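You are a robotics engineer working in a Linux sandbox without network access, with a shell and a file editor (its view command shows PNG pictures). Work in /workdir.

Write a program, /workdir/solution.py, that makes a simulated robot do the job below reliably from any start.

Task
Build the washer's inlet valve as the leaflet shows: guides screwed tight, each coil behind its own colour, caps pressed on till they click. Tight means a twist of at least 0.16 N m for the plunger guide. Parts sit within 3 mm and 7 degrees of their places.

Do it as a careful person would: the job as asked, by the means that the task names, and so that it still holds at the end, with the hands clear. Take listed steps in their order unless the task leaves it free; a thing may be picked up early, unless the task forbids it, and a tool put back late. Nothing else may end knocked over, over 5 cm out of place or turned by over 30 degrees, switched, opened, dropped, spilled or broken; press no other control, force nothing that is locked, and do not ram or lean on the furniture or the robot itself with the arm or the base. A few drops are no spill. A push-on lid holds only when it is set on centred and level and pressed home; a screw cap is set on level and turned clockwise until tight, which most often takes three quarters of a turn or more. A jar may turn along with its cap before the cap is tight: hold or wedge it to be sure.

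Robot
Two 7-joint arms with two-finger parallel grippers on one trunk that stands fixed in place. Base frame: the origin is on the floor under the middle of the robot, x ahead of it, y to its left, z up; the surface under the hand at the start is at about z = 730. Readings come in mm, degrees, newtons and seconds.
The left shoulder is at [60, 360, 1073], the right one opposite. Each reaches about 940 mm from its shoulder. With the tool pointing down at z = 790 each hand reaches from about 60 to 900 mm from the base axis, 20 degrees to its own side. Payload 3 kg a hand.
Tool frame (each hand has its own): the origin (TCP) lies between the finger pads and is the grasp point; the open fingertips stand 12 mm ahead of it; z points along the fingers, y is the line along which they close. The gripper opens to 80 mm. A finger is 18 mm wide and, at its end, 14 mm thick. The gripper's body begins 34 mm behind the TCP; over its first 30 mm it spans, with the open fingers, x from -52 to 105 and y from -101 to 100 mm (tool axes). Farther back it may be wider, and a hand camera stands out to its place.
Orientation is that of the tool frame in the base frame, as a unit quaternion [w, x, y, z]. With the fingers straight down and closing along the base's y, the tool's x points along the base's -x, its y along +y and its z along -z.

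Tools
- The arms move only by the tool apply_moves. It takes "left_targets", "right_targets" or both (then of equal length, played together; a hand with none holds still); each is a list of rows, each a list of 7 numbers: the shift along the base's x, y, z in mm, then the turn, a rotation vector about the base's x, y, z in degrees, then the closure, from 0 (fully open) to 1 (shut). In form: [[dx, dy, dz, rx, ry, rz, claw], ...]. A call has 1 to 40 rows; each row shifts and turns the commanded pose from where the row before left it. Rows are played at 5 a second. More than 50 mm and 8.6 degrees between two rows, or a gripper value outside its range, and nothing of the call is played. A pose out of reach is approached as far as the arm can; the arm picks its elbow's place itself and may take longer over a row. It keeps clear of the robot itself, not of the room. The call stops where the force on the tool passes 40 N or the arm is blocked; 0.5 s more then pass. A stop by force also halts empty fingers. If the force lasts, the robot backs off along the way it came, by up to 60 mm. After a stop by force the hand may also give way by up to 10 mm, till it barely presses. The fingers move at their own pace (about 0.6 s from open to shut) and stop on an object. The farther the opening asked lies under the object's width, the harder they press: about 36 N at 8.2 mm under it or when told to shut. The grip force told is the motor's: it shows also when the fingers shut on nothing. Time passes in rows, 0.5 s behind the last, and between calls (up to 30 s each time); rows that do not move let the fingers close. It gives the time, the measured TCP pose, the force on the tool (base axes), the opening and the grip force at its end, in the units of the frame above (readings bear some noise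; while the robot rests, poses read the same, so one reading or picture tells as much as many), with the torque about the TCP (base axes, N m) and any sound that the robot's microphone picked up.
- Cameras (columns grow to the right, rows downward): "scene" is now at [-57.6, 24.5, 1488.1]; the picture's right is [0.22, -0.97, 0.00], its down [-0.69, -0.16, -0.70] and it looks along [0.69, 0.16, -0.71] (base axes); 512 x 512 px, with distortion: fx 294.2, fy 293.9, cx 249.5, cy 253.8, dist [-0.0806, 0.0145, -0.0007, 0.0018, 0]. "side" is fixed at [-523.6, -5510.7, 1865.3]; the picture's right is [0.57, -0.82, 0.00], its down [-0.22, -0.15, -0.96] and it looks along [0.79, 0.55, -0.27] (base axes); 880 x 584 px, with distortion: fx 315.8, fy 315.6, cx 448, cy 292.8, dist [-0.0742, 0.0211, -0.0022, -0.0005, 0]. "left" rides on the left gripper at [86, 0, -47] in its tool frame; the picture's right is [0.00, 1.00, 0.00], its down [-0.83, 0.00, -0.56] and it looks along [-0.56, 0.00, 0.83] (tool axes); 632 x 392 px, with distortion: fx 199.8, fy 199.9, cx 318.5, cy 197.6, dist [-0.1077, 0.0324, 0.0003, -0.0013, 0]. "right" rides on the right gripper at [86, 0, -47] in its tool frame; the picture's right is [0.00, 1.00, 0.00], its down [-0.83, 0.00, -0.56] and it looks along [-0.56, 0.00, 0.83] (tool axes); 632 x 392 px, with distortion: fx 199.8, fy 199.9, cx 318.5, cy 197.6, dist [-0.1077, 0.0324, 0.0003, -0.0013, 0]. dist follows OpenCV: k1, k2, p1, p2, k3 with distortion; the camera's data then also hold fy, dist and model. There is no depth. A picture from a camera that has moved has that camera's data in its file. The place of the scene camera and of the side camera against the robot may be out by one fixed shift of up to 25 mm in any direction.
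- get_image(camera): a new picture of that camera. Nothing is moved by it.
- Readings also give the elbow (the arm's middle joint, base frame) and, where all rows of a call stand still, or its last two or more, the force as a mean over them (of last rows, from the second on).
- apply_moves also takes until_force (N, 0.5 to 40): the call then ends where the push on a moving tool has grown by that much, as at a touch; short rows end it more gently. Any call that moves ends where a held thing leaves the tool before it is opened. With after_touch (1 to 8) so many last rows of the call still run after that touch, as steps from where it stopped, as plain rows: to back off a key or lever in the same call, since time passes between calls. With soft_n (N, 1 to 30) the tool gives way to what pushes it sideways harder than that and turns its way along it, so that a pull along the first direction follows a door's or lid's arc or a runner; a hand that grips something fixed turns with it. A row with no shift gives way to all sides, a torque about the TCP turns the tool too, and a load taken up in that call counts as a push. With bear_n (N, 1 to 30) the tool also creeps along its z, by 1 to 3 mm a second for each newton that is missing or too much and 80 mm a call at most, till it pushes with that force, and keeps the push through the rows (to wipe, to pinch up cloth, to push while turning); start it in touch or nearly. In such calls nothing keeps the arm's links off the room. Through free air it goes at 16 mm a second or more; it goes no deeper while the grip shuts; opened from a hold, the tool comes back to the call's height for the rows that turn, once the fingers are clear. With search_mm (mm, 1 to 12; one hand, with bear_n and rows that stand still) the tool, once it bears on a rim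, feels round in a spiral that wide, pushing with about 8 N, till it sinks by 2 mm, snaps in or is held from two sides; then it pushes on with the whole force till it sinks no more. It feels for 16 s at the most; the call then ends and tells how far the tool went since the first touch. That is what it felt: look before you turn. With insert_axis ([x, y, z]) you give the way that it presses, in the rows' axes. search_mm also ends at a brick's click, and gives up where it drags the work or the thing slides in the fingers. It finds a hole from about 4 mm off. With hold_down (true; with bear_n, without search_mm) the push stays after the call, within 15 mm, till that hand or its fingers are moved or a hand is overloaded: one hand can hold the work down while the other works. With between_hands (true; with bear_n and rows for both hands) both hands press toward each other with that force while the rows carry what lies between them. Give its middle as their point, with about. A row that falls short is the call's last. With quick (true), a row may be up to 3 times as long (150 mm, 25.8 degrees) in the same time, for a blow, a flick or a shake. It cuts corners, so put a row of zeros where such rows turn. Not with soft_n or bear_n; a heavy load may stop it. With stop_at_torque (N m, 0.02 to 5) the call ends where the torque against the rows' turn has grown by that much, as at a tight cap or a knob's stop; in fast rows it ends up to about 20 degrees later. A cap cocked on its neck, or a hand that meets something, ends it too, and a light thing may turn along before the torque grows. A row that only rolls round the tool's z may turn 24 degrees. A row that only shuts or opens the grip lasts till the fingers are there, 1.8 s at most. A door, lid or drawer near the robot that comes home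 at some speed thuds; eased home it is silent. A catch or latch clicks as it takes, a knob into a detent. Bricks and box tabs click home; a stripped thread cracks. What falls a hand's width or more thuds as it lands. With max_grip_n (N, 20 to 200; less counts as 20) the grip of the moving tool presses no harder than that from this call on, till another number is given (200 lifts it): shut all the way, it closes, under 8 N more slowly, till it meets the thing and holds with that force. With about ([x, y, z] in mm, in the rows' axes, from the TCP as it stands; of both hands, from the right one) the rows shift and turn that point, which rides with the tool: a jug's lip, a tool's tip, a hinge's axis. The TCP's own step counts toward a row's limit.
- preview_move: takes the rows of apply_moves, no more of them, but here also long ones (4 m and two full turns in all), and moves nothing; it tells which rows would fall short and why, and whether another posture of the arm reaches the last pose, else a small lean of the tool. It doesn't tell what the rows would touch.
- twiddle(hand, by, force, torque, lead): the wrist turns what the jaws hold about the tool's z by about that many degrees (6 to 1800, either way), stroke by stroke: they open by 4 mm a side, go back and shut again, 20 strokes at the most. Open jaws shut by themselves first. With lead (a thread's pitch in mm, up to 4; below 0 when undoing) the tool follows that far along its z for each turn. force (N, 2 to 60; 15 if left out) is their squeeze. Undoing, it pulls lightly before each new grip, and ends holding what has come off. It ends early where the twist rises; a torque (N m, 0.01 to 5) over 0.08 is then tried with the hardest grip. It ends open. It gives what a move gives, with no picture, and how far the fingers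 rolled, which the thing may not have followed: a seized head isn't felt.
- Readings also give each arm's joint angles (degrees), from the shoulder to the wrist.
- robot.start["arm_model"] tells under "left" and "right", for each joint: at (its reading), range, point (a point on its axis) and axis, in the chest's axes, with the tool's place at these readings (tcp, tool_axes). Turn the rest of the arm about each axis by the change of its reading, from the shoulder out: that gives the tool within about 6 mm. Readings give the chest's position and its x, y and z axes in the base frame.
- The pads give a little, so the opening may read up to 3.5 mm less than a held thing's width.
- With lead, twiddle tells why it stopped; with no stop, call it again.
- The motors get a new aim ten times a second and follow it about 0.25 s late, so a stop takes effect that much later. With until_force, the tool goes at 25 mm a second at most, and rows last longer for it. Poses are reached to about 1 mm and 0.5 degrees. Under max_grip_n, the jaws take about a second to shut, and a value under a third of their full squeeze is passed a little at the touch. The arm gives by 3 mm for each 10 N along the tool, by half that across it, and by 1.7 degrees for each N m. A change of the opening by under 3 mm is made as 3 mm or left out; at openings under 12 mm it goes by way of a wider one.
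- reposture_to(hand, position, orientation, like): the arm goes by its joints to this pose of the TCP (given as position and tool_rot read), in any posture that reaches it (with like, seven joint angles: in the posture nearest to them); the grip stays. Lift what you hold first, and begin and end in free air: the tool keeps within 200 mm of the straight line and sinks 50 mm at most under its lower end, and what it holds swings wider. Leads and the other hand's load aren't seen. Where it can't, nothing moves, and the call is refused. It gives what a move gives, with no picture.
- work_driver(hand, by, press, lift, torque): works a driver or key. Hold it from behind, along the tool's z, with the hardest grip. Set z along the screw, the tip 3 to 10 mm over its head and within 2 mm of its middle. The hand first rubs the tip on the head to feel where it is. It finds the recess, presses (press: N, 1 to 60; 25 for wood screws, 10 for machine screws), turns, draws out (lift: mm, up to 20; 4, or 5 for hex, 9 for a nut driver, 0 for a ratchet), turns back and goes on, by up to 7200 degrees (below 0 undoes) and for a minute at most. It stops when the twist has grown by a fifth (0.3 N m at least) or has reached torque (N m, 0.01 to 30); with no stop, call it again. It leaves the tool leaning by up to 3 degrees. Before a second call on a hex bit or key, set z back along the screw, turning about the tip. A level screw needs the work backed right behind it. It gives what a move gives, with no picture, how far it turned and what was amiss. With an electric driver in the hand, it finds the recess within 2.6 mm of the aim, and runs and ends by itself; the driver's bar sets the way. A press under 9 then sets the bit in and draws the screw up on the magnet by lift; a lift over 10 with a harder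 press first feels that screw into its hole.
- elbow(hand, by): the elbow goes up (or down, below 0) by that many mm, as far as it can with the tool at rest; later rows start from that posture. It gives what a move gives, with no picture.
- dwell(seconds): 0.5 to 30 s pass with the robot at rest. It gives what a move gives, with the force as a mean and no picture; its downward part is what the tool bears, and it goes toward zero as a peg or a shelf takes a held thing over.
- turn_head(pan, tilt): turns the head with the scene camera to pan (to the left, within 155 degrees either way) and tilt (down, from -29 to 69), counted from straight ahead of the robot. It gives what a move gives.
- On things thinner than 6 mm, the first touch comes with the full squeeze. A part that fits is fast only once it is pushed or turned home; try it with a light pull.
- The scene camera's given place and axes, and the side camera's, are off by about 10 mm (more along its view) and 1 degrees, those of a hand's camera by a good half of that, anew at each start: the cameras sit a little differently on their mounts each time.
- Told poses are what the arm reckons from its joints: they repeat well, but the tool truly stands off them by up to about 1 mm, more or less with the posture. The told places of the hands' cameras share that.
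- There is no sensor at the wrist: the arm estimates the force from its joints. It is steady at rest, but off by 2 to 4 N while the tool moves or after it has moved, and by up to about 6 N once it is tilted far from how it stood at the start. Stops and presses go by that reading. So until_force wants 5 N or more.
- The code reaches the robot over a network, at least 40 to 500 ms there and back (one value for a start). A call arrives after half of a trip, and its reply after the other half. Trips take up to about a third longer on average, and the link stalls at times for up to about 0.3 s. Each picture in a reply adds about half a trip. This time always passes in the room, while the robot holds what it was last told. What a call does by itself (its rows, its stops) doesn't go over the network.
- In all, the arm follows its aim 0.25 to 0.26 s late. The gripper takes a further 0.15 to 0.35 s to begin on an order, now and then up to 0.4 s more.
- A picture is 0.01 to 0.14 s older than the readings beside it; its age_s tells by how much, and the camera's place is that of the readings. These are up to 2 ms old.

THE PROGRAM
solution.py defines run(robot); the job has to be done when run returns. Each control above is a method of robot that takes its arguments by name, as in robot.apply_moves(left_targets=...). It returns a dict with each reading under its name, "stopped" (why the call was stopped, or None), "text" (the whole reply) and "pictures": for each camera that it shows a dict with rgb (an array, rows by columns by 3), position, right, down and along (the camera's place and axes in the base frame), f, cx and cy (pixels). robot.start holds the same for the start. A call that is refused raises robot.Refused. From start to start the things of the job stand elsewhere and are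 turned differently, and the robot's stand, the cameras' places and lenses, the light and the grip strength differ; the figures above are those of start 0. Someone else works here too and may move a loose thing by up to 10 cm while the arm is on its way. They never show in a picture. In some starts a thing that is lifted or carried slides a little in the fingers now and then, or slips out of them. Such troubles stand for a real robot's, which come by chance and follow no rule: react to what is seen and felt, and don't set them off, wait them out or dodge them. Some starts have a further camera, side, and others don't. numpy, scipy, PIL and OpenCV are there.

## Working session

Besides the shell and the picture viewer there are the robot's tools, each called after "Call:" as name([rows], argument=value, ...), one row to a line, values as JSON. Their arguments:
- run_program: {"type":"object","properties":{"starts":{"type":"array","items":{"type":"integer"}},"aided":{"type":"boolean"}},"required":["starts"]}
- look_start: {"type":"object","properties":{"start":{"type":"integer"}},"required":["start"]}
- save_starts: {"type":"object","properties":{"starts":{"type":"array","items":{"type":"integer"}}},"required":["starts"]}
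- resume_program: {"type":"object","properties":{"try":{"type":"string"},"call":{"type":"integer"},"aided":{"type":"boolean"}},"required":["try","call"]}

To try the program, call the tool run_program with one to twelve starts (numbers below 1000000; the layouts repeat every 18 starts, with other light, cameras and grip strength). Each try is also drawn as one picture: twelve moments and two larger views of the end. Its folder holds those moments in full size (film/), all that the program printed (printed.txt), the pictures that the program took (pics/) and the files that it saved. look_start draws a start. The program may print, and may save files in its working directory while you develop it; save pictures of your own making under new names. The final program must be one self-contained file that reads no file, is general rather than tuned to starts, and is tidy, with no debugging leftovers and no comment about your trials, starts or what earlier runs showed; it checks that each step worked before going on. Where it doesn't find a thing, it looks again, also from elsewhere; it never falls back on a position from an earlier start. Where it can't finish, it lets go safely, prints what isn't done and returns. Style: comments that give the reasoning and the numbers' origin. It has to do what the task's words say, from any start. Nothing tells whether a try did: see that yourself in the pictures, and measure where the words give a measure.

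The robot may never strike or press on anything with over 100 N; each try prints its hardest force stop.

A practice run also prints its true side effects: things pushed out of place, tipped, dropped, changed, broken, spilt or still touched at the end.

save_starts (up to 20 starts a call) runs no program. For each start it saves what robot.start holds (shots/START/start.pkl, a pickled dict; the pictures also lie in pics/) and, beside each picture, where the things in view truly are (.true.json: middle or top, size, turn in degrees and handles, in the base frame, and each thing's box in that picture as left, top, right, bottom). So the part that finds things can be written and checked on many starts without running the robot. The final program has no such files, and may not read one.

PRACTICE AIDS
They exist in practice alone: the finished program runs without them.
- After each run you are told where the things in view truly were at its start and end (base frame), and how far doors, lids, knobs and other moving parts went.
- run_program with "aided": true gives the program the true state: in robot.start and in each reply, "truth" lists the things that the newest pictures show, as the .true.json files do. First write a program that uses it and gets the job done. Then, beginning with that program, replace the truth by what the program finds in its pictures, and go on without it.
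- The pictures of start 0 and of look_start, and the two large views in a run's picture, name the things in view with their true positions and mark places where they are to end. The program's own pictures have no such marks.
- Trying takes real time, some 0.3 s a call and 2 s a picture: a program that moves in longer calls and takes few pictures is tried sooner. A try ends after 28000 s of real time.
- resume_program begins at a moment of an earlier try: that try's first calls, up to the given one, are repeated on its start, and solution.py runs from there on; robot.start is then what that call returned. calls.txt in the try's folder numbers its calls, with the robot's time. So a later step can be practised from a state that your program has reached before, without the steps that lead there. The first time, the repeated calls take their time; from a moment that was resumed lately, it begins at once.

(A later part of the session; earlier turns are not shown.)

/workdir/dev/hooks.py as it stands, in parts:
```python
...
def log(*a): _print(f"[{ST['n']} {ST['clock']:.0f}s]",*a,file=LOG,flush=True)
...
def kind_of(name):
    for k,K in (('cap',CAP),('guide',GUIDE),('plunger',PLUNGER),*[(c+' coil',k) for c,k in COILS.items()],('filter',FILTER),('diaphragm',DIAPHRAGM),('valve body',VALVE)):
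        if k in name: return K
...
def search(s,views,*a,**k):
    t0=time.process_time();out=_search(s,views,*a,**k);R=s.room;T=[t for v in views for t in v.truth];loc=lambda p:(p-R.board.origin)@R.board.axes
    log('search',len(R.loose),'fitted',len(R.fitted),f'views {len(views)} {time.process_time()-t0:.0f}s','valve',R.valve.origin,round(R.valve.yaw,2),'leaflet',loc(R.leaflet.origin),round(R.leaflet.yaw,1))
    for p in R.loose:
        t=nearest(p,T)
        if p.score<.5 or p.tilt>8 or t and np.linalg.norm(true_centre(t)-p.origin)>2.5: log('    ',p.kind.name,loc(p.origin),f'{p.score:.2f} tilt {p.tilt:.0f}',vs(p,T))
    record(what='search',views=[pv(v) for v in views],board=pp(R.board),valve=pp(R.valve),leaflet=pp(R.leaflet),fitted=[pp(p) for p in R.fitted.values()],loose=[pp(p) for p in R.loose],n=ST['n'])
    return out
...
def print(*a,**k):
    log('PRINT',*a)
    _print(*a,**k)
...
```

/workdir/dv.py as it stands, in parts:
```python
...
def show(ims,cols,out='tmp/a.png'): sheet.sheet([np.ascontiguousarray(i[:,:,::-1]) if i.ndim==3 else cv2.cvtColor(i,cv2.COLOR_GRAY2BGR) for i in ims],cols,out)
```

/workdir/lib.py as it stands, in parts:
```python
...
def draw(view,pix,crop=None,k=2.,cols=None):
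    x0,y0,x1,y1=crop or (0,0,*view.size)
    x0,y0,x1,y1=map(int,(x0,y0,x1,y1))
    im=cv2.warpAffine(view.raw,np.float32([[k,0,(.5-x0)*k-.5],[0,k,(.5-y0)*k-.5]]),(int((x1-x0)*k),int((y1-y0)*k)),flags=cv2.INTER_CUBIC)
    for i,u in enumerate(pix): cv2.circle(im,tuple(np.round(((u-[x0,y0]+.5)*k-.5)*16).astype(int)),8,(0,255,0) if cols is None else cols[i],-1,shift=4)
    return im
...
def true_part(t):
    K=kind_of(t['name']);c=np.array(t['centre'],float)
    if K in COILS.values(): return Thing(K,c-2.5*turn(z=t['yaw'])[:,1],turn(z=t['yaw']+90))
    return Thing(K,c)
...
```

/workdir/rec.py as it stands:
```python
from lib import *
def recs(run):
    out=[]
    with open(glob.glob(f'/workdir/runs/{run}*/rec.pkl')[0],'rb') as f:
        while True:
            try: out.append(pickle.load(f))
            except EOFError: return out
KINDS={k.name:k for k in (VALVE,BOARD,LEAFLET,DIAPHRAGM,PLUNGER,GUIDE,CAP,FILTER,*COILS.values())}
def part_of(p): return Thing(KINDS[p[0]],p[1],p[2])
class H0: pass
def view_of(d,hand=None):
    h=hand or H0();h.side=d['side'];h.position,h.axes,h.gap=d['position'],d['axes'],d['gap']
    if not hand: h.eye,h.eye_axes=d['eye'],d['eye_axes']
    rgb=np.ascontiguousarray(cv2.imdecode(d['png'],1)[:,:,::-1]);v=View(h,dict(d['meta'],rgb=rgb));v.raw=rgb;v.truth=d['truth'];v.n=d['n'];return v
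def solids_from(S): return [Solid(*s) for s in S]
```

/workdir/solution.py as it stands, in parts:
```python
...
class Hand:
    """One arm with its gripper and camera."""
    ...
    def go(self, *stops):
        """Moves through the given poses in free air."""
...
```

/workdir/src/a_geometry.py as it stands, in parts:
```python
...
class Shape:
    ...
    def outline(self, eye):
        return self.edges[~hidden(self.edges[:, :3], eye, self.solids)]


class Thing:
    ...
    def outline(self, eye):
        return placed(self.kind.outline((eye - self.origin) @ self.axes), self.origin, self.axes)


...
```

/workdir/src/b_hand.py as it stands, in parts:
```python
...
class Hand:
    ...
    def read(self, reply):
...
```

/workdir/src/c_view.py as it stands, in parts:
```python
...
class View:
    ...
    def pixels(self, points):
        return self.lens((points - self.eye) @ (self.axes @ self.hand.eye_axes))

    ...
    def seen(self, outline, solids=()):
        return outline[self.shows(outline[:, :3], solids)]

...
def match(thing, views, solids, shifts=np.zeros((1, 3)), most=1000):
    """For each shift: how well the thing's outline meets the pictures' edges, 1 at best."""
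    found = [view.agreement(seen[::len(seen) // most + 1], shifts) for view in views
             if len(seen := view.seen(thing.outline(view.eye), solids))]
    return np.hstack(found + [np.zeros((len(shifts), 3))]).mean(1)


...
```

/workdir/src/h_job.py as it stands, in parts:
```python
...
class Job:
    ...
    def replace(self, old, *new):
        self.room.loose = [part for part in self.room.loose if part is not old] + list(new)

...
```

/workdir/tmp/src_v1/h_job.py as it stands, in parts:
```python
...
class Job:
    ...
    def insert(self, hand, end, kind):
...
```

```bash
cd /workdir && cat > dev/sum.py <<'EOF'
"""compact summary of run logs: failures, stops, sounds, reach problems"""
import sys,glob,re
for run in sys.argv[1:]:
  for d in sorted(glob.glob(f'/workdir/runs/{run}*')):
    L=open(d+'/log.txt').read().split('\n');print('==',d.split('/')[-1],L[-2][:40]);what='';out=[]
    for l in L:
        m=re.match(r'\[(\d+) (\d+)s\] +(.*)',l)
        if not m:
            if l.strip(): out.append('\n'+l[:160])
            continue
        n,t,s=m.groups()
        if s.startswith('plan'): what=s.split()[1][:4]+(' NONE' if s.endswith('None') else '');out.append(f'\n{n} {s[:70]}') if s.endswith('None') else 0
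        elif s.startswith('PRINT'): out.append(f'\n{n} {s[6:150]}\n  ')
        elif s.startswith('search'): out.append(f'[{n} '+' '.join(s.split()[:7])+']')
        elif 'search_mm' in s: out.append(f'{n}:{what}:SEARCH')
        elif "'until_force': 10" in s and 'STOP' in s: out.append(f'{n}:{what}:touch{re.search(r"z ([0-9]+)",s).group(1)}')
        elif 'stop_at_torque\': 0.3' in s and 'STOP' in s: out.append(f'{n}:tq')
        elif 'stop_at_torque' in s and 'torque grew' in s or 'heard: snap' in s and 'until_force' in s: pass
        elif re.match(r'[lr] (apply|repos|elbow)',s): out.append(f'\n{n} {what} '+re.sub(r' M \[.*?\]','',s)[:230]+'\n  ')
    print(' ',' '.join(out).replace('\n   \n','\n'))
EOF
python3 dev/sum.py 020; grep -A0 "^32[234] " runs/020_start48/moves.txt
```

```text
== 020_start36 [591 1296s] end
  [34 search 16 fitted 0 views 16 18s] 47:diap:touch800 48:diap:touch800 53:diap:SEARCH 74:diap:touch801 75:diap:touch800 76:diap:SEARCH 93:diap:touch800 98:diap:touch799 100:diap:SEARCH 
143 plunger at the yellow seat: the plunger isn't where it was
   [170 search 11 fitted 5 views 12 13s] [175 search 11 fitted 5 views 14 11s] 242:tq 251:tq 420:red:touch835 421:red:touch833 425:red:touch854 426:red:touch854 427:red:SEARCH 481:yell:touch842 482:yell:touch834 487:yell:SEARCH 533:cap:SEARCH 577:filt:touch801 578:filt:touch801 583:filt:SEARCH
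== 020_start37 [593 1266s] end
  [34 search 16 fitted 0 views 16 20s] 47:diap:touch803 48:diap:touch802 52:diap:touch800 54:diap:SEARCH 76:diap:SEARCH 93:diap:touch803 94:diap:touch802 98:diap:touch802 100:diap:SEARCH 147:plun:touch821 148:plun:touch821 152:plun:touch821 153:plun:touch821 154:plun:SEARCH 184:tq 209:tq 321:tq 
341 plan red coil [ -11.3 -266.4   13. ] 2s None 
397 blue l apply {} z 864.7 gap 0.0 F [0.7, -0.7, -0.1] STOP  3 the held thing left the tool 
397 blue coil at the blue seat: the left hand was stopped on its way
   [424 search 6 fitted 10 views 12 2s] 491:cap:touch846 496:cap:touch846 497:cap:touch846 498:cap:SEARCH 521:cap:touch847 522:cap:touch847 526:cap:touch847 527:cap:touch847 528:cap:SEARCH 
566 cap r apply {} z 993.1 gap 40.0 F [-0.8, -2.1, 2.3]  ['right hand out of reach, approached as far as the arm can: row 4 (row 4: the arm is stretched; short by 22.0 mm and 0.0 degrees)']
568 cap r apply {} z 1011.5 gap 40.0 F [-1.5, -0.8, -0.4]  ['right hand out of reach, approached as far as the arm can: row 1 (row 1: the arm is stretched; short by 10.0 mm and 0.0 degrees)']
570 cap r apply {} z 1029.2 gap 40.0 F [-1.1, -1.3, 1.0]  ['right hand out of reach, approached as far as the arm can: row 1 (row 1: the arm is stretched; short by 20.0 mm and 0.0 degrees)']
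  
== 020_start43 [923 1836s] end
  [34 search 16 fitted 0 views 16 12s] 52:diap:SEARCH 126:plun:SEARCH 
128 plunger at the blue seat: the plunger at the blue seat didn't go in
   [158 search 12 fitted 4 views 12 8s] 175:plun:SEARCH 
177 plunger at the blue seat: the plunger at the blue seat didn't go in
   [207 search 12 fitted 4 views 12 8s] 259:tq 293:tq 343:tq 403:tq 412:tq 429:tq 485:blue:touch841 486:blue:touch841 595:filt:touch825 596:filt:touch825 600:filt:touch825 601:filt:touch825 602:filt:SEARCH 604:filt:touch824 605:filt:touch824 
605 filter at the inlet: the filter at the inlet didn't go in
   607:filt:touch784 608:filt:touch784 
609 filt r apply {} z 784.6 gap 21.6 F [0.5, -0.7, 0.8]  ['heard: thud, thud']
   [636 search 0 fitted 15 views 12 3s] [674 search 0 fitted 15 views 30 9s] 
676 filt l apply {} z 1049.5 gap 79.9 F [2.2, 1.2, -1.5]  ['left hand out of reach, approached as far as the arm can: row 15 (row 15: the arm would meet the other arm; short by 10.0 mm and 2.0 degrees)']
   [712 search 0 fitted 15 views 48 16s] 
712 filter at the inlet: no filter is in sight
716 filt l apply {} z 1049.1 gap 79.9 F [1.7, 2.8, 0.2]  ['left hand out of reach, approached as far as the arm can: row 15 (row 15: the arm would meet the other arm; short by 33.0 mm and 0.0 degrees)']
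   [740 search 0 fitted 15 views 12 3s] 
742 filt l apply {} z 1051.3 gap 79.9 F [3.0, 2.5, 0.2]  ['left hand out of reach, approached as far as the arm can: row 16 (row 16: the arm would meet the other arm; short by 33.0 mm and 5.0 degrees)']
   [778 search 0 fitted 15 views 30 9s] 
780 filt l apply {} z 1049.1 gap 79.9 F [2.9, 1.1, 0.4]  ['left hand out of reach, approached as far as the arm can: row 16 (row 16: the arm would meet the other arm; short by 30.0 mm and 5.0 degrees)']
   [816 search 0 fitted 15 views 48 15s] 
816 filter at the inlet: no filter is in sight
   [844 search 0 fitted 15 views 12 3s] [882 search 0 fitted 15 views 30 9s] 
884 filt l apply {} z 1049.4 gap 79.9 F [3.1, 1.5, -0.5]  ['left hand out of reach, approached as far as the arm can: row 16 (row 16: the arm would meet the other arm; short by 33.0 mm and 5.0 degrees)']
   [920 search 0 fitted 15 views 48 14s] 
920 filter at the inlet: no filter is in sight
  
== 020_start48 [554 1162s] end
  [34 search 16 fitted 0 views 16 7s] 66:diap:touch800 67:diap:touch800 68:diap:SEARCH 89:diap:touch802 90:diap:touch801 91:diap:SEARCH 147:plun:SEARCH 208:tq 301:tq 
324 guide at the yellow seat: the right hand didn't arrive
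   [352 search 7 fitted 9 views 12 2s] 441:yell:touch822 510:cap:touch846 516:cap:SEARCH 539:filt:touch823 540:filt:touch823 544:filt:touch801 546:filt:SEARCH
323 739.4 r 18 {} [736.5, -81.7, 837.9] 47.4 [1.5, 1.2, -1.2] [-0.42, 0.2, -0.12] [10.2, 49.9, 16.0, 79.9, -15.4, 52.1, -73.8]
324 741.2 r 6 {'until_force': 10} [736.1, -82.0, 823.8] 47.4 [0.3, -0.3, -0.1] [-0.02, 0.21, 0.17] [10.4, 51.2, 15.7, 79.7, -15.7, 51.0, -73.7]
```

```bash
cd /workdir && cat >> rec.py <<'EOF'
def true_of(kind,truth,near):
    T=[t for t in truth if kind_of(t['name']) is kind]
    if not T: return None
    t=min(T,key=lambda t:np.linalg.norm(true_part(t).origin-near));return true_part(t).origin,t['tilt'],t['yaw']
EOF
cat > tmp/hold1.py <<'EOF'
import sys;sys.path.insert(0,'.')
from rec import *
np.set_printoptions(precision=1,suppress=True)
for run in sys.argv[1:]:
  for d in sorted(glob.glob(f'runs/{run}*')):
    print(d)
    for r in recs(d.split('/')[-1]):
        if not r['what'].startswith('in_hand'): continue
        v=r['views'][0];p=part_of(r['part']);s=part_of(r['seen']);t=true_of(p.kind,v['truth'],p.origin)
        loc=lambda x:(x-v['position'])@v['axes']
        if t is None: print('  no truth',r['n']);continue
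        if r['what'].endswith('take'): t0=loc(t[0]);tilt0=t[1];p0=p;continue
        dt=loc(t[0])-t0
        if np.linalg.norm(dt)>1.8 or abs(abs(t[1]-p.tilt))>2.5: print('  ',r['n'],p.kind.name,'true slide',dt,'tilt',tilt0,t[1],f'assumed {p.tilt:.0f}')
EOF
python3 tmp/hold1.py 020
```

```text
runs/020_start36
   96 diaphragm true slide [ 0.6 -0.2  0.1] tilt 0 4 assumed 0
   423 red coil true slide [-2.1 -0.1 -0.1] tilt 0 5 assumed 0
   484 yellow coil true slide [-0.5  0.7 -0. ] tilt 0 3 assumed 0
runs/020_start37
   50 diaphragm true slide [ 0.5  0.3 -0.4] tilt 0 4 assumed 0
   73 diaphragm true slide [ 0.4 -0.7 -0.8] tilt 0 6 assumed 0
   96 diaphragm true slide [-0.6  0.2  0.2] tilt 0 6 assumed 0
runs/020_start43
   172 plunger true slide [ 0.5 -0.6  0.1] tilt 0 10 assumed 0
   598 filter true slide [ 0.2 -0.2  0.2] tilt 1 4 assumed 0
runs/020_start48
   87 diaphragm true slide [ 0.5 -0.3 -0.8] tilt 0 6 assumed 0
   487 cap true slide [-0.   0.3  0.4] tilt 0 7 assumed 0
   542 filter true slide [ 2.4 -0.4 -0.2] tilt 0 12 assumed 0
```

```bash
cd /workdir && f(){ awk -v a=$2 -v b=$3 '{n=substr($1,2)+0; if(n>=a&&n<=b) print}' runs/$1/log.txt | sed 's/locate_valve valve body/LV/; s/the force on the tool changed by as much as was asked/touch/' | grep -v "LV v" | cut -c1-${4:-170}; }; declare -f f > dev/f.sh; f 020_start43 112 128 260; awk '$1>=118&&$1<=128' runs/020_start43/moves.txt | cut -c1-130; f 020_start36 138 143;  f 020_start37 393 397; f 020_start43 585 609 | grep -v touch
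```

```text
[113 217s]   take plunger v1 sc 0.68 moved [0.5 0.3 0. ] 0.0 err [ 0.3  0.3 -0.5] tilt 0/0 head -90/41
[117 222s]   in_hand-take plunger v1 sc 0.47 moved [ 1.4 -0.  -1.7] 6.0 err [-1.2 -1.   1.1] tilt 6/0 head -90/41
[119 226s]   in_hand-carry plunger v1 sc 0.64 moved [ 4.2  0.  -3.2] 7.6 err [-3.9 -2.   2.4] tilt 7/0 head -90/41
[123 231s]   in_hand-carry plunger v1 sc 0.61 moved [ 0.9  0.  -1.3] 5.3 err [-2.5 -2.   2.6] tilt 5/1 head -90/41
[126 241s]    r apply {'bear_n': 8, 'search_mm': 4, 'insert_axis': [0, 0, -1]} z 809.5 gap 9.7 F [0.3, -0.7, 0.7] M [0.15, 0.08, 0.04] STOP  5 it sank and bears again, or is held from two sides ['the right tool went since the first touch: [-1.1, -2.6, 0.0]']
[128 243s] PRINT plunger at the blue seat: the plunger at the blue seat didn't go in
118 225.8 r 13 {} [588.1, -68.7, 835.9] 9.7 [0.7, -0.5, -1.1] [-0.09, -0.08, 0.08] [-104.9, -42.5, 131.5, 112.6, 44.7, 46.0, -29.3
120 227.6 r 5 {'until_force': 10} [589.8, -67.5, 821.5] 9.7 [0.0, -1.0, 1.2] [0.04, -0.01, 0.1] [-106.2, -45.0, 132.6, 110.6, 45.0
121 229.2 r 5 {'until_force': 10} [591.1, -67.9, 809.3] 9.7 [-4.4, -3.0, 8.1] [0.08, 0.1, 0.22] [-107.3, -46.3, 133.8, 110.0, 46.4
122 231.0 r 6 {} [591.2, -67.9, 834.3] 9.7 [-0.2, 0.1, -1.6] [0.04, -0.09, 0.01] [-105.4, -43.8, 131.2, 110.8, 44.6, 48.3, -29.0]
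124 232.7 r 5 {'until_force': 10} [591.8, -67.7, 821.6] 9.7 [1.3, 0.4, 0.4] [-0.11, 0.02, 0.14] [-106.3, -45.3, 132.4, 110.3, 45.8
125 234.4 r 5 {'until_force': 10} [591.1, -67.8, 809.3] 9.7 [-2.2, 0.4, 7.6] [-0.24, 0.06, 0.17] [-106.9, -46.5, 133.4, 110.1, 47.
126 241.4 r 5 {'bear_n': 8, 'search_mm': 4, 'insert_axis': [0, 0, -1]} [590.0, -70.4, 809.5] 9.7 [0.3, -0.7, 0.7] [0.15, 0.08, 0.0
127 242.4 r 2 {} [589.8, -70.1, 809.4] 9.7 [-1.0, -0.7, -0.7] [0.17, -0.1, 0.08] [-106.1, -46.4, 132.9, 111.1, 48.0, 45.5, -31.7]
128 243.3 r 2 {'until_force': 10} [590.5, -69.7, 809.1] 9.7 [0.0, -0.1, 5.0] [0.11, 0.03, 0.1] [-106.5, -46.8, 132.8, 110.1, 47.5,
[139 267s]   inspect plunger v2 sc 0.60 moved [0.3 1.5 0.1] 1.5 err [-0.4  0.9 -0.5] tilt 89/90 head 89/-1
[141 267s] plan plunger [-73.8 350.5  -5.3] 0s left [88.7 48. ] -> [ 30.  -41.2] lv 15 c 7.5 skew 0 play 14 q [-10  39   2 104  -2  36 -41]
[143 274s]   take plunger v1 sc -0.00 moved [ 0.1 -0.8  0. ] 0.0 err [-80.3 -20.   -0.5] tilt 89/90 head 89/162
[143 274s] PRINT plunger at the yellow seat: the plunger isn't where it was
[396 898s]   in_hand-take blue coil v1 sc 0.72 moved [ 1.8  0.  -2. ] 0.2 err [-0.   0.8  1.8] tilt 0/0 head -142/-142
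[397 900s]    l apply {} z 864.7 gap 0.0 F [0.7, -0.7, -0.1] M [0.19, -0.07, 0.0] STOP  3 the held thing left the tool 
[397 900s] PRINT blue coil at the blue seat: the left hand was stopped on its way
[585 1173s] plan filter [-238.5 -219.3   21.3] 1s right [15.  0.] -> [15.  0.] lv 22 c 12.0 skew 0 play 14 q [-98 -40 118 119  48  51 -80]
[587 1178s]   take filter v1 sc 0.70 moved [0.4 0.5 0. ] 0.0 err [ 0.6  0.3 -0.9] tilt 0/0 head -90/59
[591 1184s]   in_hand-take filter v1 sc 0.61 moved [ 0.1  0.  -1.2] 1.3 err [ 0.5 -0.1  0.3] tilt 1/1 head -90/59
[593 1187s]   in_hand-carry filter v1 sc 0.52 moved [-6.3 -0.   1.8] 4.5 err [ 6.2  1.8 -2.8] tilt 5/1 head -90/59
[598 1193s]   in_hand-carry filter v1 sc 0.49 moved [ 1.   0.  -1.6] 1.0 err [ 6.   1.7 -1.5] tilt 1/4 head -90/60
[602 1215s]    r apply {'bear_n': 8, 'search_mm': 4, 'insert_axis': [0, 0, -1]} z 824.9 gap 11.9 F [0.7, -2.9, 6.4] M [-0.02, -0.11, 0.21]  ['the right tool went since th
[605 1218s] PRINT filter at the inlet: the filter at the inlet didn't go in
[609 1226s]    r apply {} z 784.6 gap 21.6 F [0.5, -0.7, 0.8] M [0.07, -0.12, 0.16]  ['heard: thud, thud']
```

```bash
cd /workdir && cat > tmp/hold2.py <<'EOF'
import sys;sys.path.insert(0,'.')
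from rec import *
want=[('020_start43',(117,119,591,593)),('020_start48',(43,45,85,87,138,140,460,462))]
ims=[]
for run,ns in want:
    for r in recs(run):
        if r['what'].startswith('in_hand') and r['n'] in ns:
            v=view_of(r['views'][0]);p=part_of(r['part']);s=part_of(r['seen'])
            pix=v.pixels(v.seen(p.outline(v.eye))[::2,:3]);c=v.pixels(p.origin[None])[0]
            ims.append(draw(v,pix,(c[0]-45,c[1]-45,c[0]+45,c[1]+45),3.4))
show(ims,4)
EOF
python3 tmp/hold2.py
```

```text
(no output)
```

View /workdir/tmp/a.png

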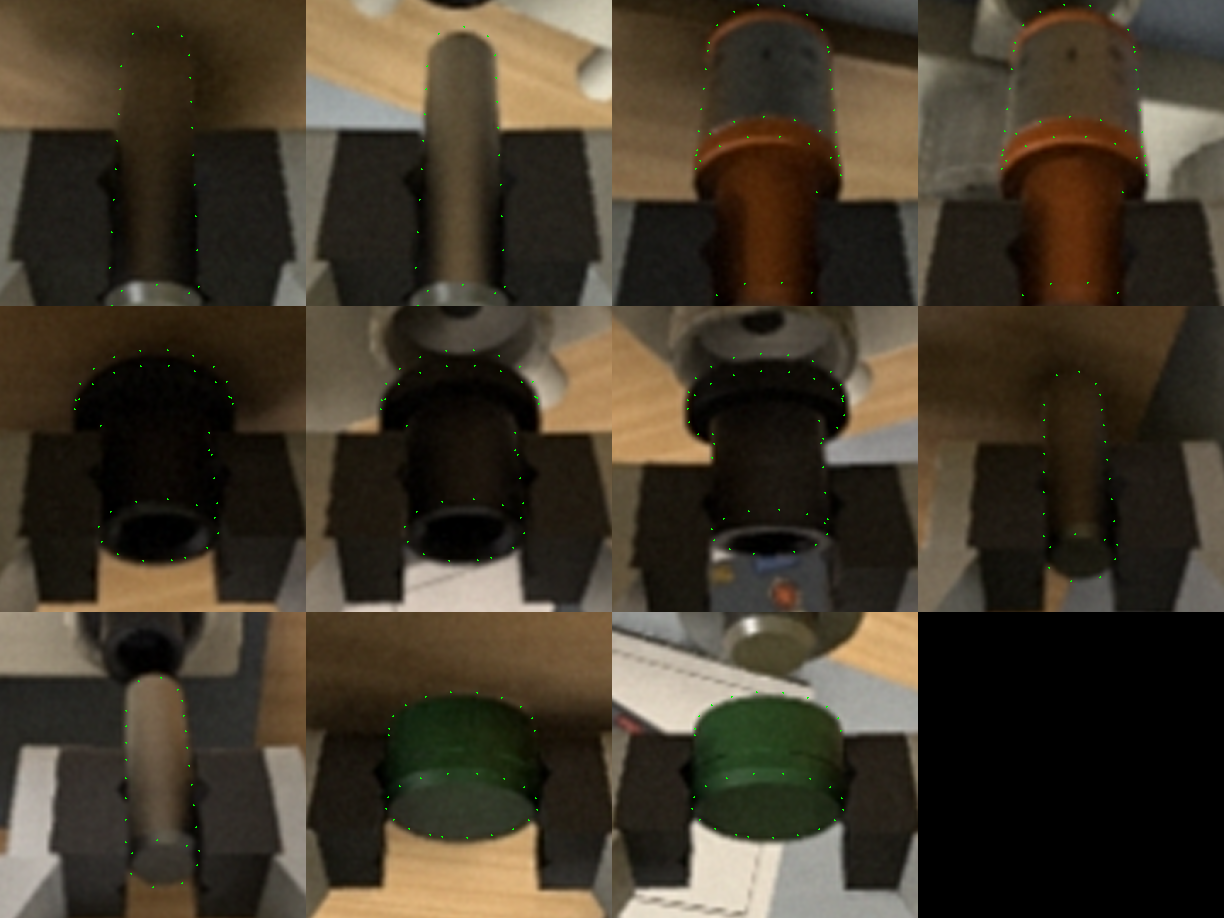

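```bash
cd /workdir && . dev/f.sh; for s in 36 37 43; do grep "gauge guide\|gauge filter\|0.22}" runs/020_start$s/log.txt | awk '/gauge/{printf "%s %s z%s %s | ", $1,$4, $11, $NF} /0.22/{printf "TQ%s ", $(NF-7)}'; echo; done; awk '$1>=305&&$1<=324{print $1,$2,$4,$5,$6,$7,$8,$9,$10,$11,$12,$13,$14}' runs/020_start48/moves.txt; tail -12 runs/020_start37/moves.txt | cut -c1-120 | head -7; f 020_start37 584 593
```

```text
[224 guide z-0. -88/-83 | [245 guide z-1.2] -89/45 | [254 guide z0.1 -88/-68 | TQ3 [264 guide z0.3 -88/-83 | [297 guide z3.7] -88/-51 | [322 guide z0.1 -88/-38 | TQ2 [332 guide z0. -88/-51 | [365 guide z4.] -88/-111 | [390 guide z-2.4] -89/-96 | TQ3 [400 guide z0.2 -89/-105 | [588 filter z1. -88/-22 | 
[178 guide z-0.3 -90/-91 | [187 guide z-0.3 -90/175 | [212 guide z-0.1 -90/-79 | TQ3 [222 guide z0.5 -90/-90 | [237 guide z-0.2 -90/-105 | [262 guide z-2.3] -90/-92 | TQ3 [272 guide z-2.1] -90/-100 | [287 guide z3.8] -90/-105 | [324 guide z0.1 -91/-93 | TQ2 [334 guide z0. -91/-106 | [590 filter z-0.1 -91/178 | 
[253 guide z4.1] -89/-89 | [262 guide z3.4] -89/-126 | [287 guide z-1.6] -90/-85 | [296 guide z0.1 -90/-85 | TQ2 [306 guide z0.1 -90/-91 | [321 guide z4.1] -90/-106 | [346 guide z0.3 -90/-95 | TQ3 [356 guide z-0. -90/-105 | [389 guide z-0.3 -90/58 | [406 guide z-0. -91/-103 | [415 guide z0.8] -91/-122 | [432 guide z-2.1] -91/69 | TQ3 [442 guide z0.1 -91/64 | 
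306 679.4 31 {} [739.0, -82.0, 860.6] 26.6 [2.0, -0.2, 1.5] [0.06, 0.39,
307 681.0 5 {'until_force': 10} [739.3, -82.3, 847.3] 26.6 [0.3, 1.6, 0.7] [-0.41,
308 683.0 7 {'until_force': 10} [738.3, -81.6, 826.8] 26.6 [1.4, -0.3, 0.1] [-0.14,
309 685.2 3 {} [738.4, -82.0, 826.8] 16.6 [1.8, -0.6, 0.3] [-0.19, 0.35,
310 695.2 31 {'stop_at_torque': 0.3} [738.9, -82.7, 825.7] 16.6 [5.3, -0.5, 0.5] [-0.43,
311 696.6 3 {} [738.4, -81.7, 826.6] 26.6 [1.2, 0.1, -1.5] [-0.24, 0.34,
312 703.6 32 {} [738.0, -81.7, 827.4] 26.6 [2.0, 0.9, 0.4] [-0.31, 0.32,
313 705.3 3 {} [738.2, -82.3, 827.7] 16.3 [3.6, -1.8, 0.8] [-0.07, 0.29,
314 714.5 31 {'stop_at_torque': 0.3} [737.9, -81.4, 827.1] 16.3 [2.6, 0.3, 0.4] [-0.06,
315 716.1 3 {} [737.9, -81.5, 827.0] 26.2 [2.2, 1.6, 0.0] [-0.34, 0.35,
316 723.0 32 {} [737.5, -81.5, 826.8] 26.2 [0.1, 0.1, 0.0] [-0.16, 0.31,
317 724.8 3 {} [737.3, -82.3, 827.0] 16.3 [2.9, -2.6, 1.0] [-0.01, 0.38,
318 731.8 24 {'stop_at_torque': 0.3} [737.7, -82.2, 827.4] 16.6 [2.1, -3.0, -0.5] [-0.01,
319 733.4 3 {} [737.4, -81.4, 827.6] 26.2 [2.1, -0.7, 1.1] [-0.04, 0.36,
320 734.3 2 {} [735.6, -81.4, 861.5] 26.2 [1.7, -0.7, 0.3] [0.08, 0.34,
323 739.4 18 {} [736.5, -81.7, 837.9] 47.4 [1.5, 1.2, -1.2] [-0.42, 0.2,
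324 741.2 6 {'until_force': 10} [736.1, -82.0, 823.8] 47.4 [0.3, -0.3, -0.1] [-0.02,
578 1241.2 l 3 {} [579.2, 79.3, 782.6] 11.8 [0.4, -0.6, 1.3] [0.16, -0.03, 0.02] [-87.9, -75.3, 109.0, 110.8, 82.3, 67.6
580 1244.5 l 12 {} [720.9, 82.0, 840.2] 11.8 [0.0, -1.7, -0.2] [0.2, -0.02, 0.11] [-110.8, -79.5, 104.5, 80.2, 76.8, 77.
582 1246.4 l 5 {'until_force': 10} [721.9, 82.1, 828.0] 11.8 [0.9, -0.5, 1.0] [0.2, 0.1, 0.14] [-111.4, -80.4, 105.4, 79
583 1248.9 l 9 {'until_force': 10} [723.6, 81.6, 798.8] 11.8 [0.3, -0.6, 3.3] [0.06, -0.07, 0.21] [-112.4, -82.4, 107.3,
584 1250.9 l 7 {} [723.0, 82.1, 841.0] 11.8 [-0.6, -1.0, -0.6] [0.17, -0.16, 0.07] [-111.4, -79.2, 105.0, 79.5, 76.2, 77
586 1252.8 l 5 {'until_force': 10} [722.8, 82.0, 827.8] 11.8 [0.9, -1.6, 1.0] [0.29, -0.01, 0.1] [-111.6, -80.0, 105.8, 
587 1255.3 l 9 {'until_force': 10} [723.2, 82.2, 798.7] 11.8 [1.5, -1.0, 4.1] [0.34, -0.11, 0.17] [-112.8, -81.8, 108.0,
[585 1251s]   in_hand-carry filter v1 sc 0.56 moved [ 0.7  0.  -2.1] 1.1 err [0.3 1.  1.8] tilt 1/0 head -45/178
[590 1258s]   gauge filter v1 sc 0.59 moved [ 0.  -0.1  1.4] 0.4 err [0.5 1.2 0.4] tilt 0/1 head -91/178
[593 1266s] end
```

```bash
cd /workdir && cat > dev/exp3.py <<'EOF'
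def run(robot):
    np.set_printoptions(precision=2,suppress=True)
    R=Hand(robot,'right')
    def raw(tag,rows,**k):
        p=R.pose;R.read(robot.apply_moves(right_targets=rows,**k));print(tag,R.pose-p,R.reply['clock'])
    raw('down',[[0,0,-2,0,0,0,0]]*10)
    for d in (.04,.06,.14,.26,.44,.004): raw(f'z {40*d:.2f}',[[0,0,-d,0,0,0,0]]*40)
    for d in (.04,.14,.44): raw(f'rz {40*d:.2f}',[[0,0,0,0,0,d,0]]*40)
    raw('z1.76+roll',[[0,0,-.044,0,0,-3,0]]*40)
    raw('z1.76+roll',[[0,0,-.044,0,0,3,0]]*40)
    raw('z1.76+roll tq',[[0,0,-.044,0,0,-3,0]]*40,stop_at_torque=1)
    raw('z1.76+roll tq',[[0,0,-.044,0,0,3,0]]*40,stop_at_torque=1)
    print(R.reply['right_joint angles'])
    R.aim=R.position,R.axes
    R.go(np.array([540,-560,950,0,0.]));print(R.pose,R.reply['right_joint angles'])
    R.go(np.array([540,-560,900,0,0.]));print(R.pose,R.reply['right_joint angles'])
    R.read(robot.reposture_to(hand='right',position=[540,-560,900],orientation=[0,0,1,0],like=[-60,15,40,125,0,70,-20]));print(R.pose,R.reply['right_joint angles'],R.reply['clock'])
    raw('still',[[0,0,0,0,0,0,0]]*10);print(R.reply['right_joint angles'])
    R.read(robot.reposture_to(hand='right',position=[540,-560,900],orientation=[0,0,1,0],like=[-20,15,0,125,0,70,-20]));print(R.pose,R.reply['right_joint angles'],R.reply['clock'],R.reply['text'][:200])
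    raw('still',[[0,0,0,0,0,0,0]]*10);print(R.reply['right_joint angles'])
    L=Hand(robot,'left');L.go(np.array([540,560,1050,0,0.]),np.array([540,560,900,0,0.]));print(L.pose,L.reply['left_joint angles'])
EOF
cat src/*.py dev/exp3.py > solution.py
```

```text
(no output)
```

Call:
run_program(starts=[0], aided=true)

```text
start 0: the program ran to its end; ended at 132 s after 21 calls; force stops 0; side effects: none; picture: runs/021_start0/film.png
truly, at the start (base frame, mm): diaphragm middle [579.0, 151.0, 751.0], turned -98.0 degrees; plunger middle [809.0, 179.0, 758.0], turned 85.0 degrees; red coil middle [733.0, -135.0, 753.0], turned -90.0 degrees; diaphragm middle [822.0, 235.0, 751.0], turned -23.0 degrees; plunger middle [618.0, 49.0, 758.0], turned -148.0 degrees; blue coil middle [585.0, -33.0, 753.0], turned -135.0 degrees; diaphragm middle [808.0, 368.0, 751.0], turned -174.0 degrees; plunger middle [667.0, 480.0, 735.0], turned -1.0 degrees; yellow coil middle [738.0, -50.0, 753.0], turned -90.0 degrees; inlet filter middle [507.0, 96.0, 762.0], turned -33.0 degrees; plunger guide middle [749.0, 288.0, 760.0], turned 79.0 degrees; coil cap middle [645.0, -30.0, 746.0], turned -90.0 degrees; plunger guide middle [755.0, 380.0, 771.0], turned -90.0 degrees; coil cap middle [645.0, -92.0, 746.0], turned -90.0 degrees; plunger guide middle [659.0, 399.0, 760.0], turned -178.0 degrees; coil cap middle [645.0, -154.0, 746.0], turned -90.0 degrees
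truly, at the end (base frame, mm): diaphragm middle [579.0, 151.0, 751.0], turned -98.0 degrees; plunger middle [809.0, 179.0, 758.0], turned 85.0 degrees; red coil middle [733.0, -135.0, 753.0], turned -90.0 degrees; diaphragm middle [822.0, 235.0, 751.0], turned -23.0 degrees; plunger middle [618.0, 49.0, 758.0], turned -148.0 degrees; blue coil middle [585.0, -33.0, 753.0], turned -135.0 degrees; diaphragm middle [808.0, 368.0, 751.0], turned -174.0 degrees; plunger middle [667.0, 480.0, 735.0], turned -1.0 degrees; yellow coil middle [738.0, -50.0, 753.0], turned -90.0 degrees; inlet filter middle [507.0, 96.0, 762.0], turned -33.0 degrees; plunger guide middle [749.0, 288.0, 760.0], turned 79.0 degrees; coil cap middle [645.0, -30.0, 746.0], turned -90.0 degrees; plunger guide middle [755.0, 380.0, 771.0], turned -90.0 degrees; coil cap middle [645.0, -92.0, 746.0], turned -90.0 degrees; plunger guide middle [659.0, 399.0, 760.0], turned -178.0 degrees; coil cap middle [645.0, -154.0, 746.0], turned -90.0 degrees
down [  0.1   0.  -20.3   0.    0. ] 2.6
z 1.60 [0.  0.  0.3 0.  0. ] 11.1
z 2.40 [-0.1 -0.2 -4.   0.   0. ] 19.7
z 5.60 [ 0.1  0.3 -4.3 -0.   0. ] 28.2
z 10.40 [  0.1  -0.2 -11.    0.    0. ] 36.8
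z 17.60 [ -0.5  -0.1 -16.9   0.    0. ] 45.3
z 0.16 [0.  0.  0.1 0.  0. ] 53.9
rz 1.60 [-0.1  -0.1  -0.1   1.49  0.  ] 62.4
rz 5.60 [ 0.   -0.1  -0.3   5.51  0.12] 70.9
rz 17.60 [-0.3   0.4   0.6  17.71  0.13] 79.5
z1.76+roll [   0.3    -0.5     0.5  -119.98   -0.01] 88.1
z1.76+roll [  0.2    0.6   -0.7  120.23  -0.02] 96.6
z1.76+roll tq [  -0.1    -0.4     0.1  -120.15   -0.23] 105.2
z1.76+roll tq [  0.3    0.5   -0.1  119.79   0.06] 113.7
[16.2, 14.6, 9.2, 111.1, -3.0, 54.6, 2.3]
[ 539.   -560.3   950.2     0.34   -0.  ] [-9.9, 5.0, -12.8, 131.9, 2.0, 43.4, -24.5]
[ 539.8  -560.2   900.2     0.34   -0.  ] [-10.3, 10.8, -12.3, 133.2, 4.3, 36.4, -26.2]
[ 539.5 -559.9  900.1   -0.    -0. ] [-73.8, 16.8, 50.4, 132.6, -20.6, 38.5, -8.2] 120.8
still [ 0.5  -0.2   0.   -0.   -0.11] 123.3
[-73.4, 16.7, 50.1, 132.7, -21.1, 38.2, -7.8]
[ 540.3  -560.    900.3     0.11    0.11] [5.7, 12.0, -28.0, 133.1, 9.5, 36.7, -29.4] 126.3 clock: 126.3
left_position: [591.1, 365.9, 1053.2]
left_tool_rot: [-0.001, 0.0, 1.0, 0.0]
left_force: [-1.5, 1.4, 1.0]
left_moment: [0.07, -0.11, -0.05]
left_finger_gap: 80.0
left_gripper_force: 0.1
l
still [-0.1  -0.2  -0.2  -0.11  0.  ] 128.9
[5.7, 12.0, -27.9, 133.1, 9.5, 36.7, -29.4]
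[540.3  560.3  900.3    0.     0.11] [-11.2, 10.8, -11.3, 133.2, 3.5, 36.3, -25.1]
```

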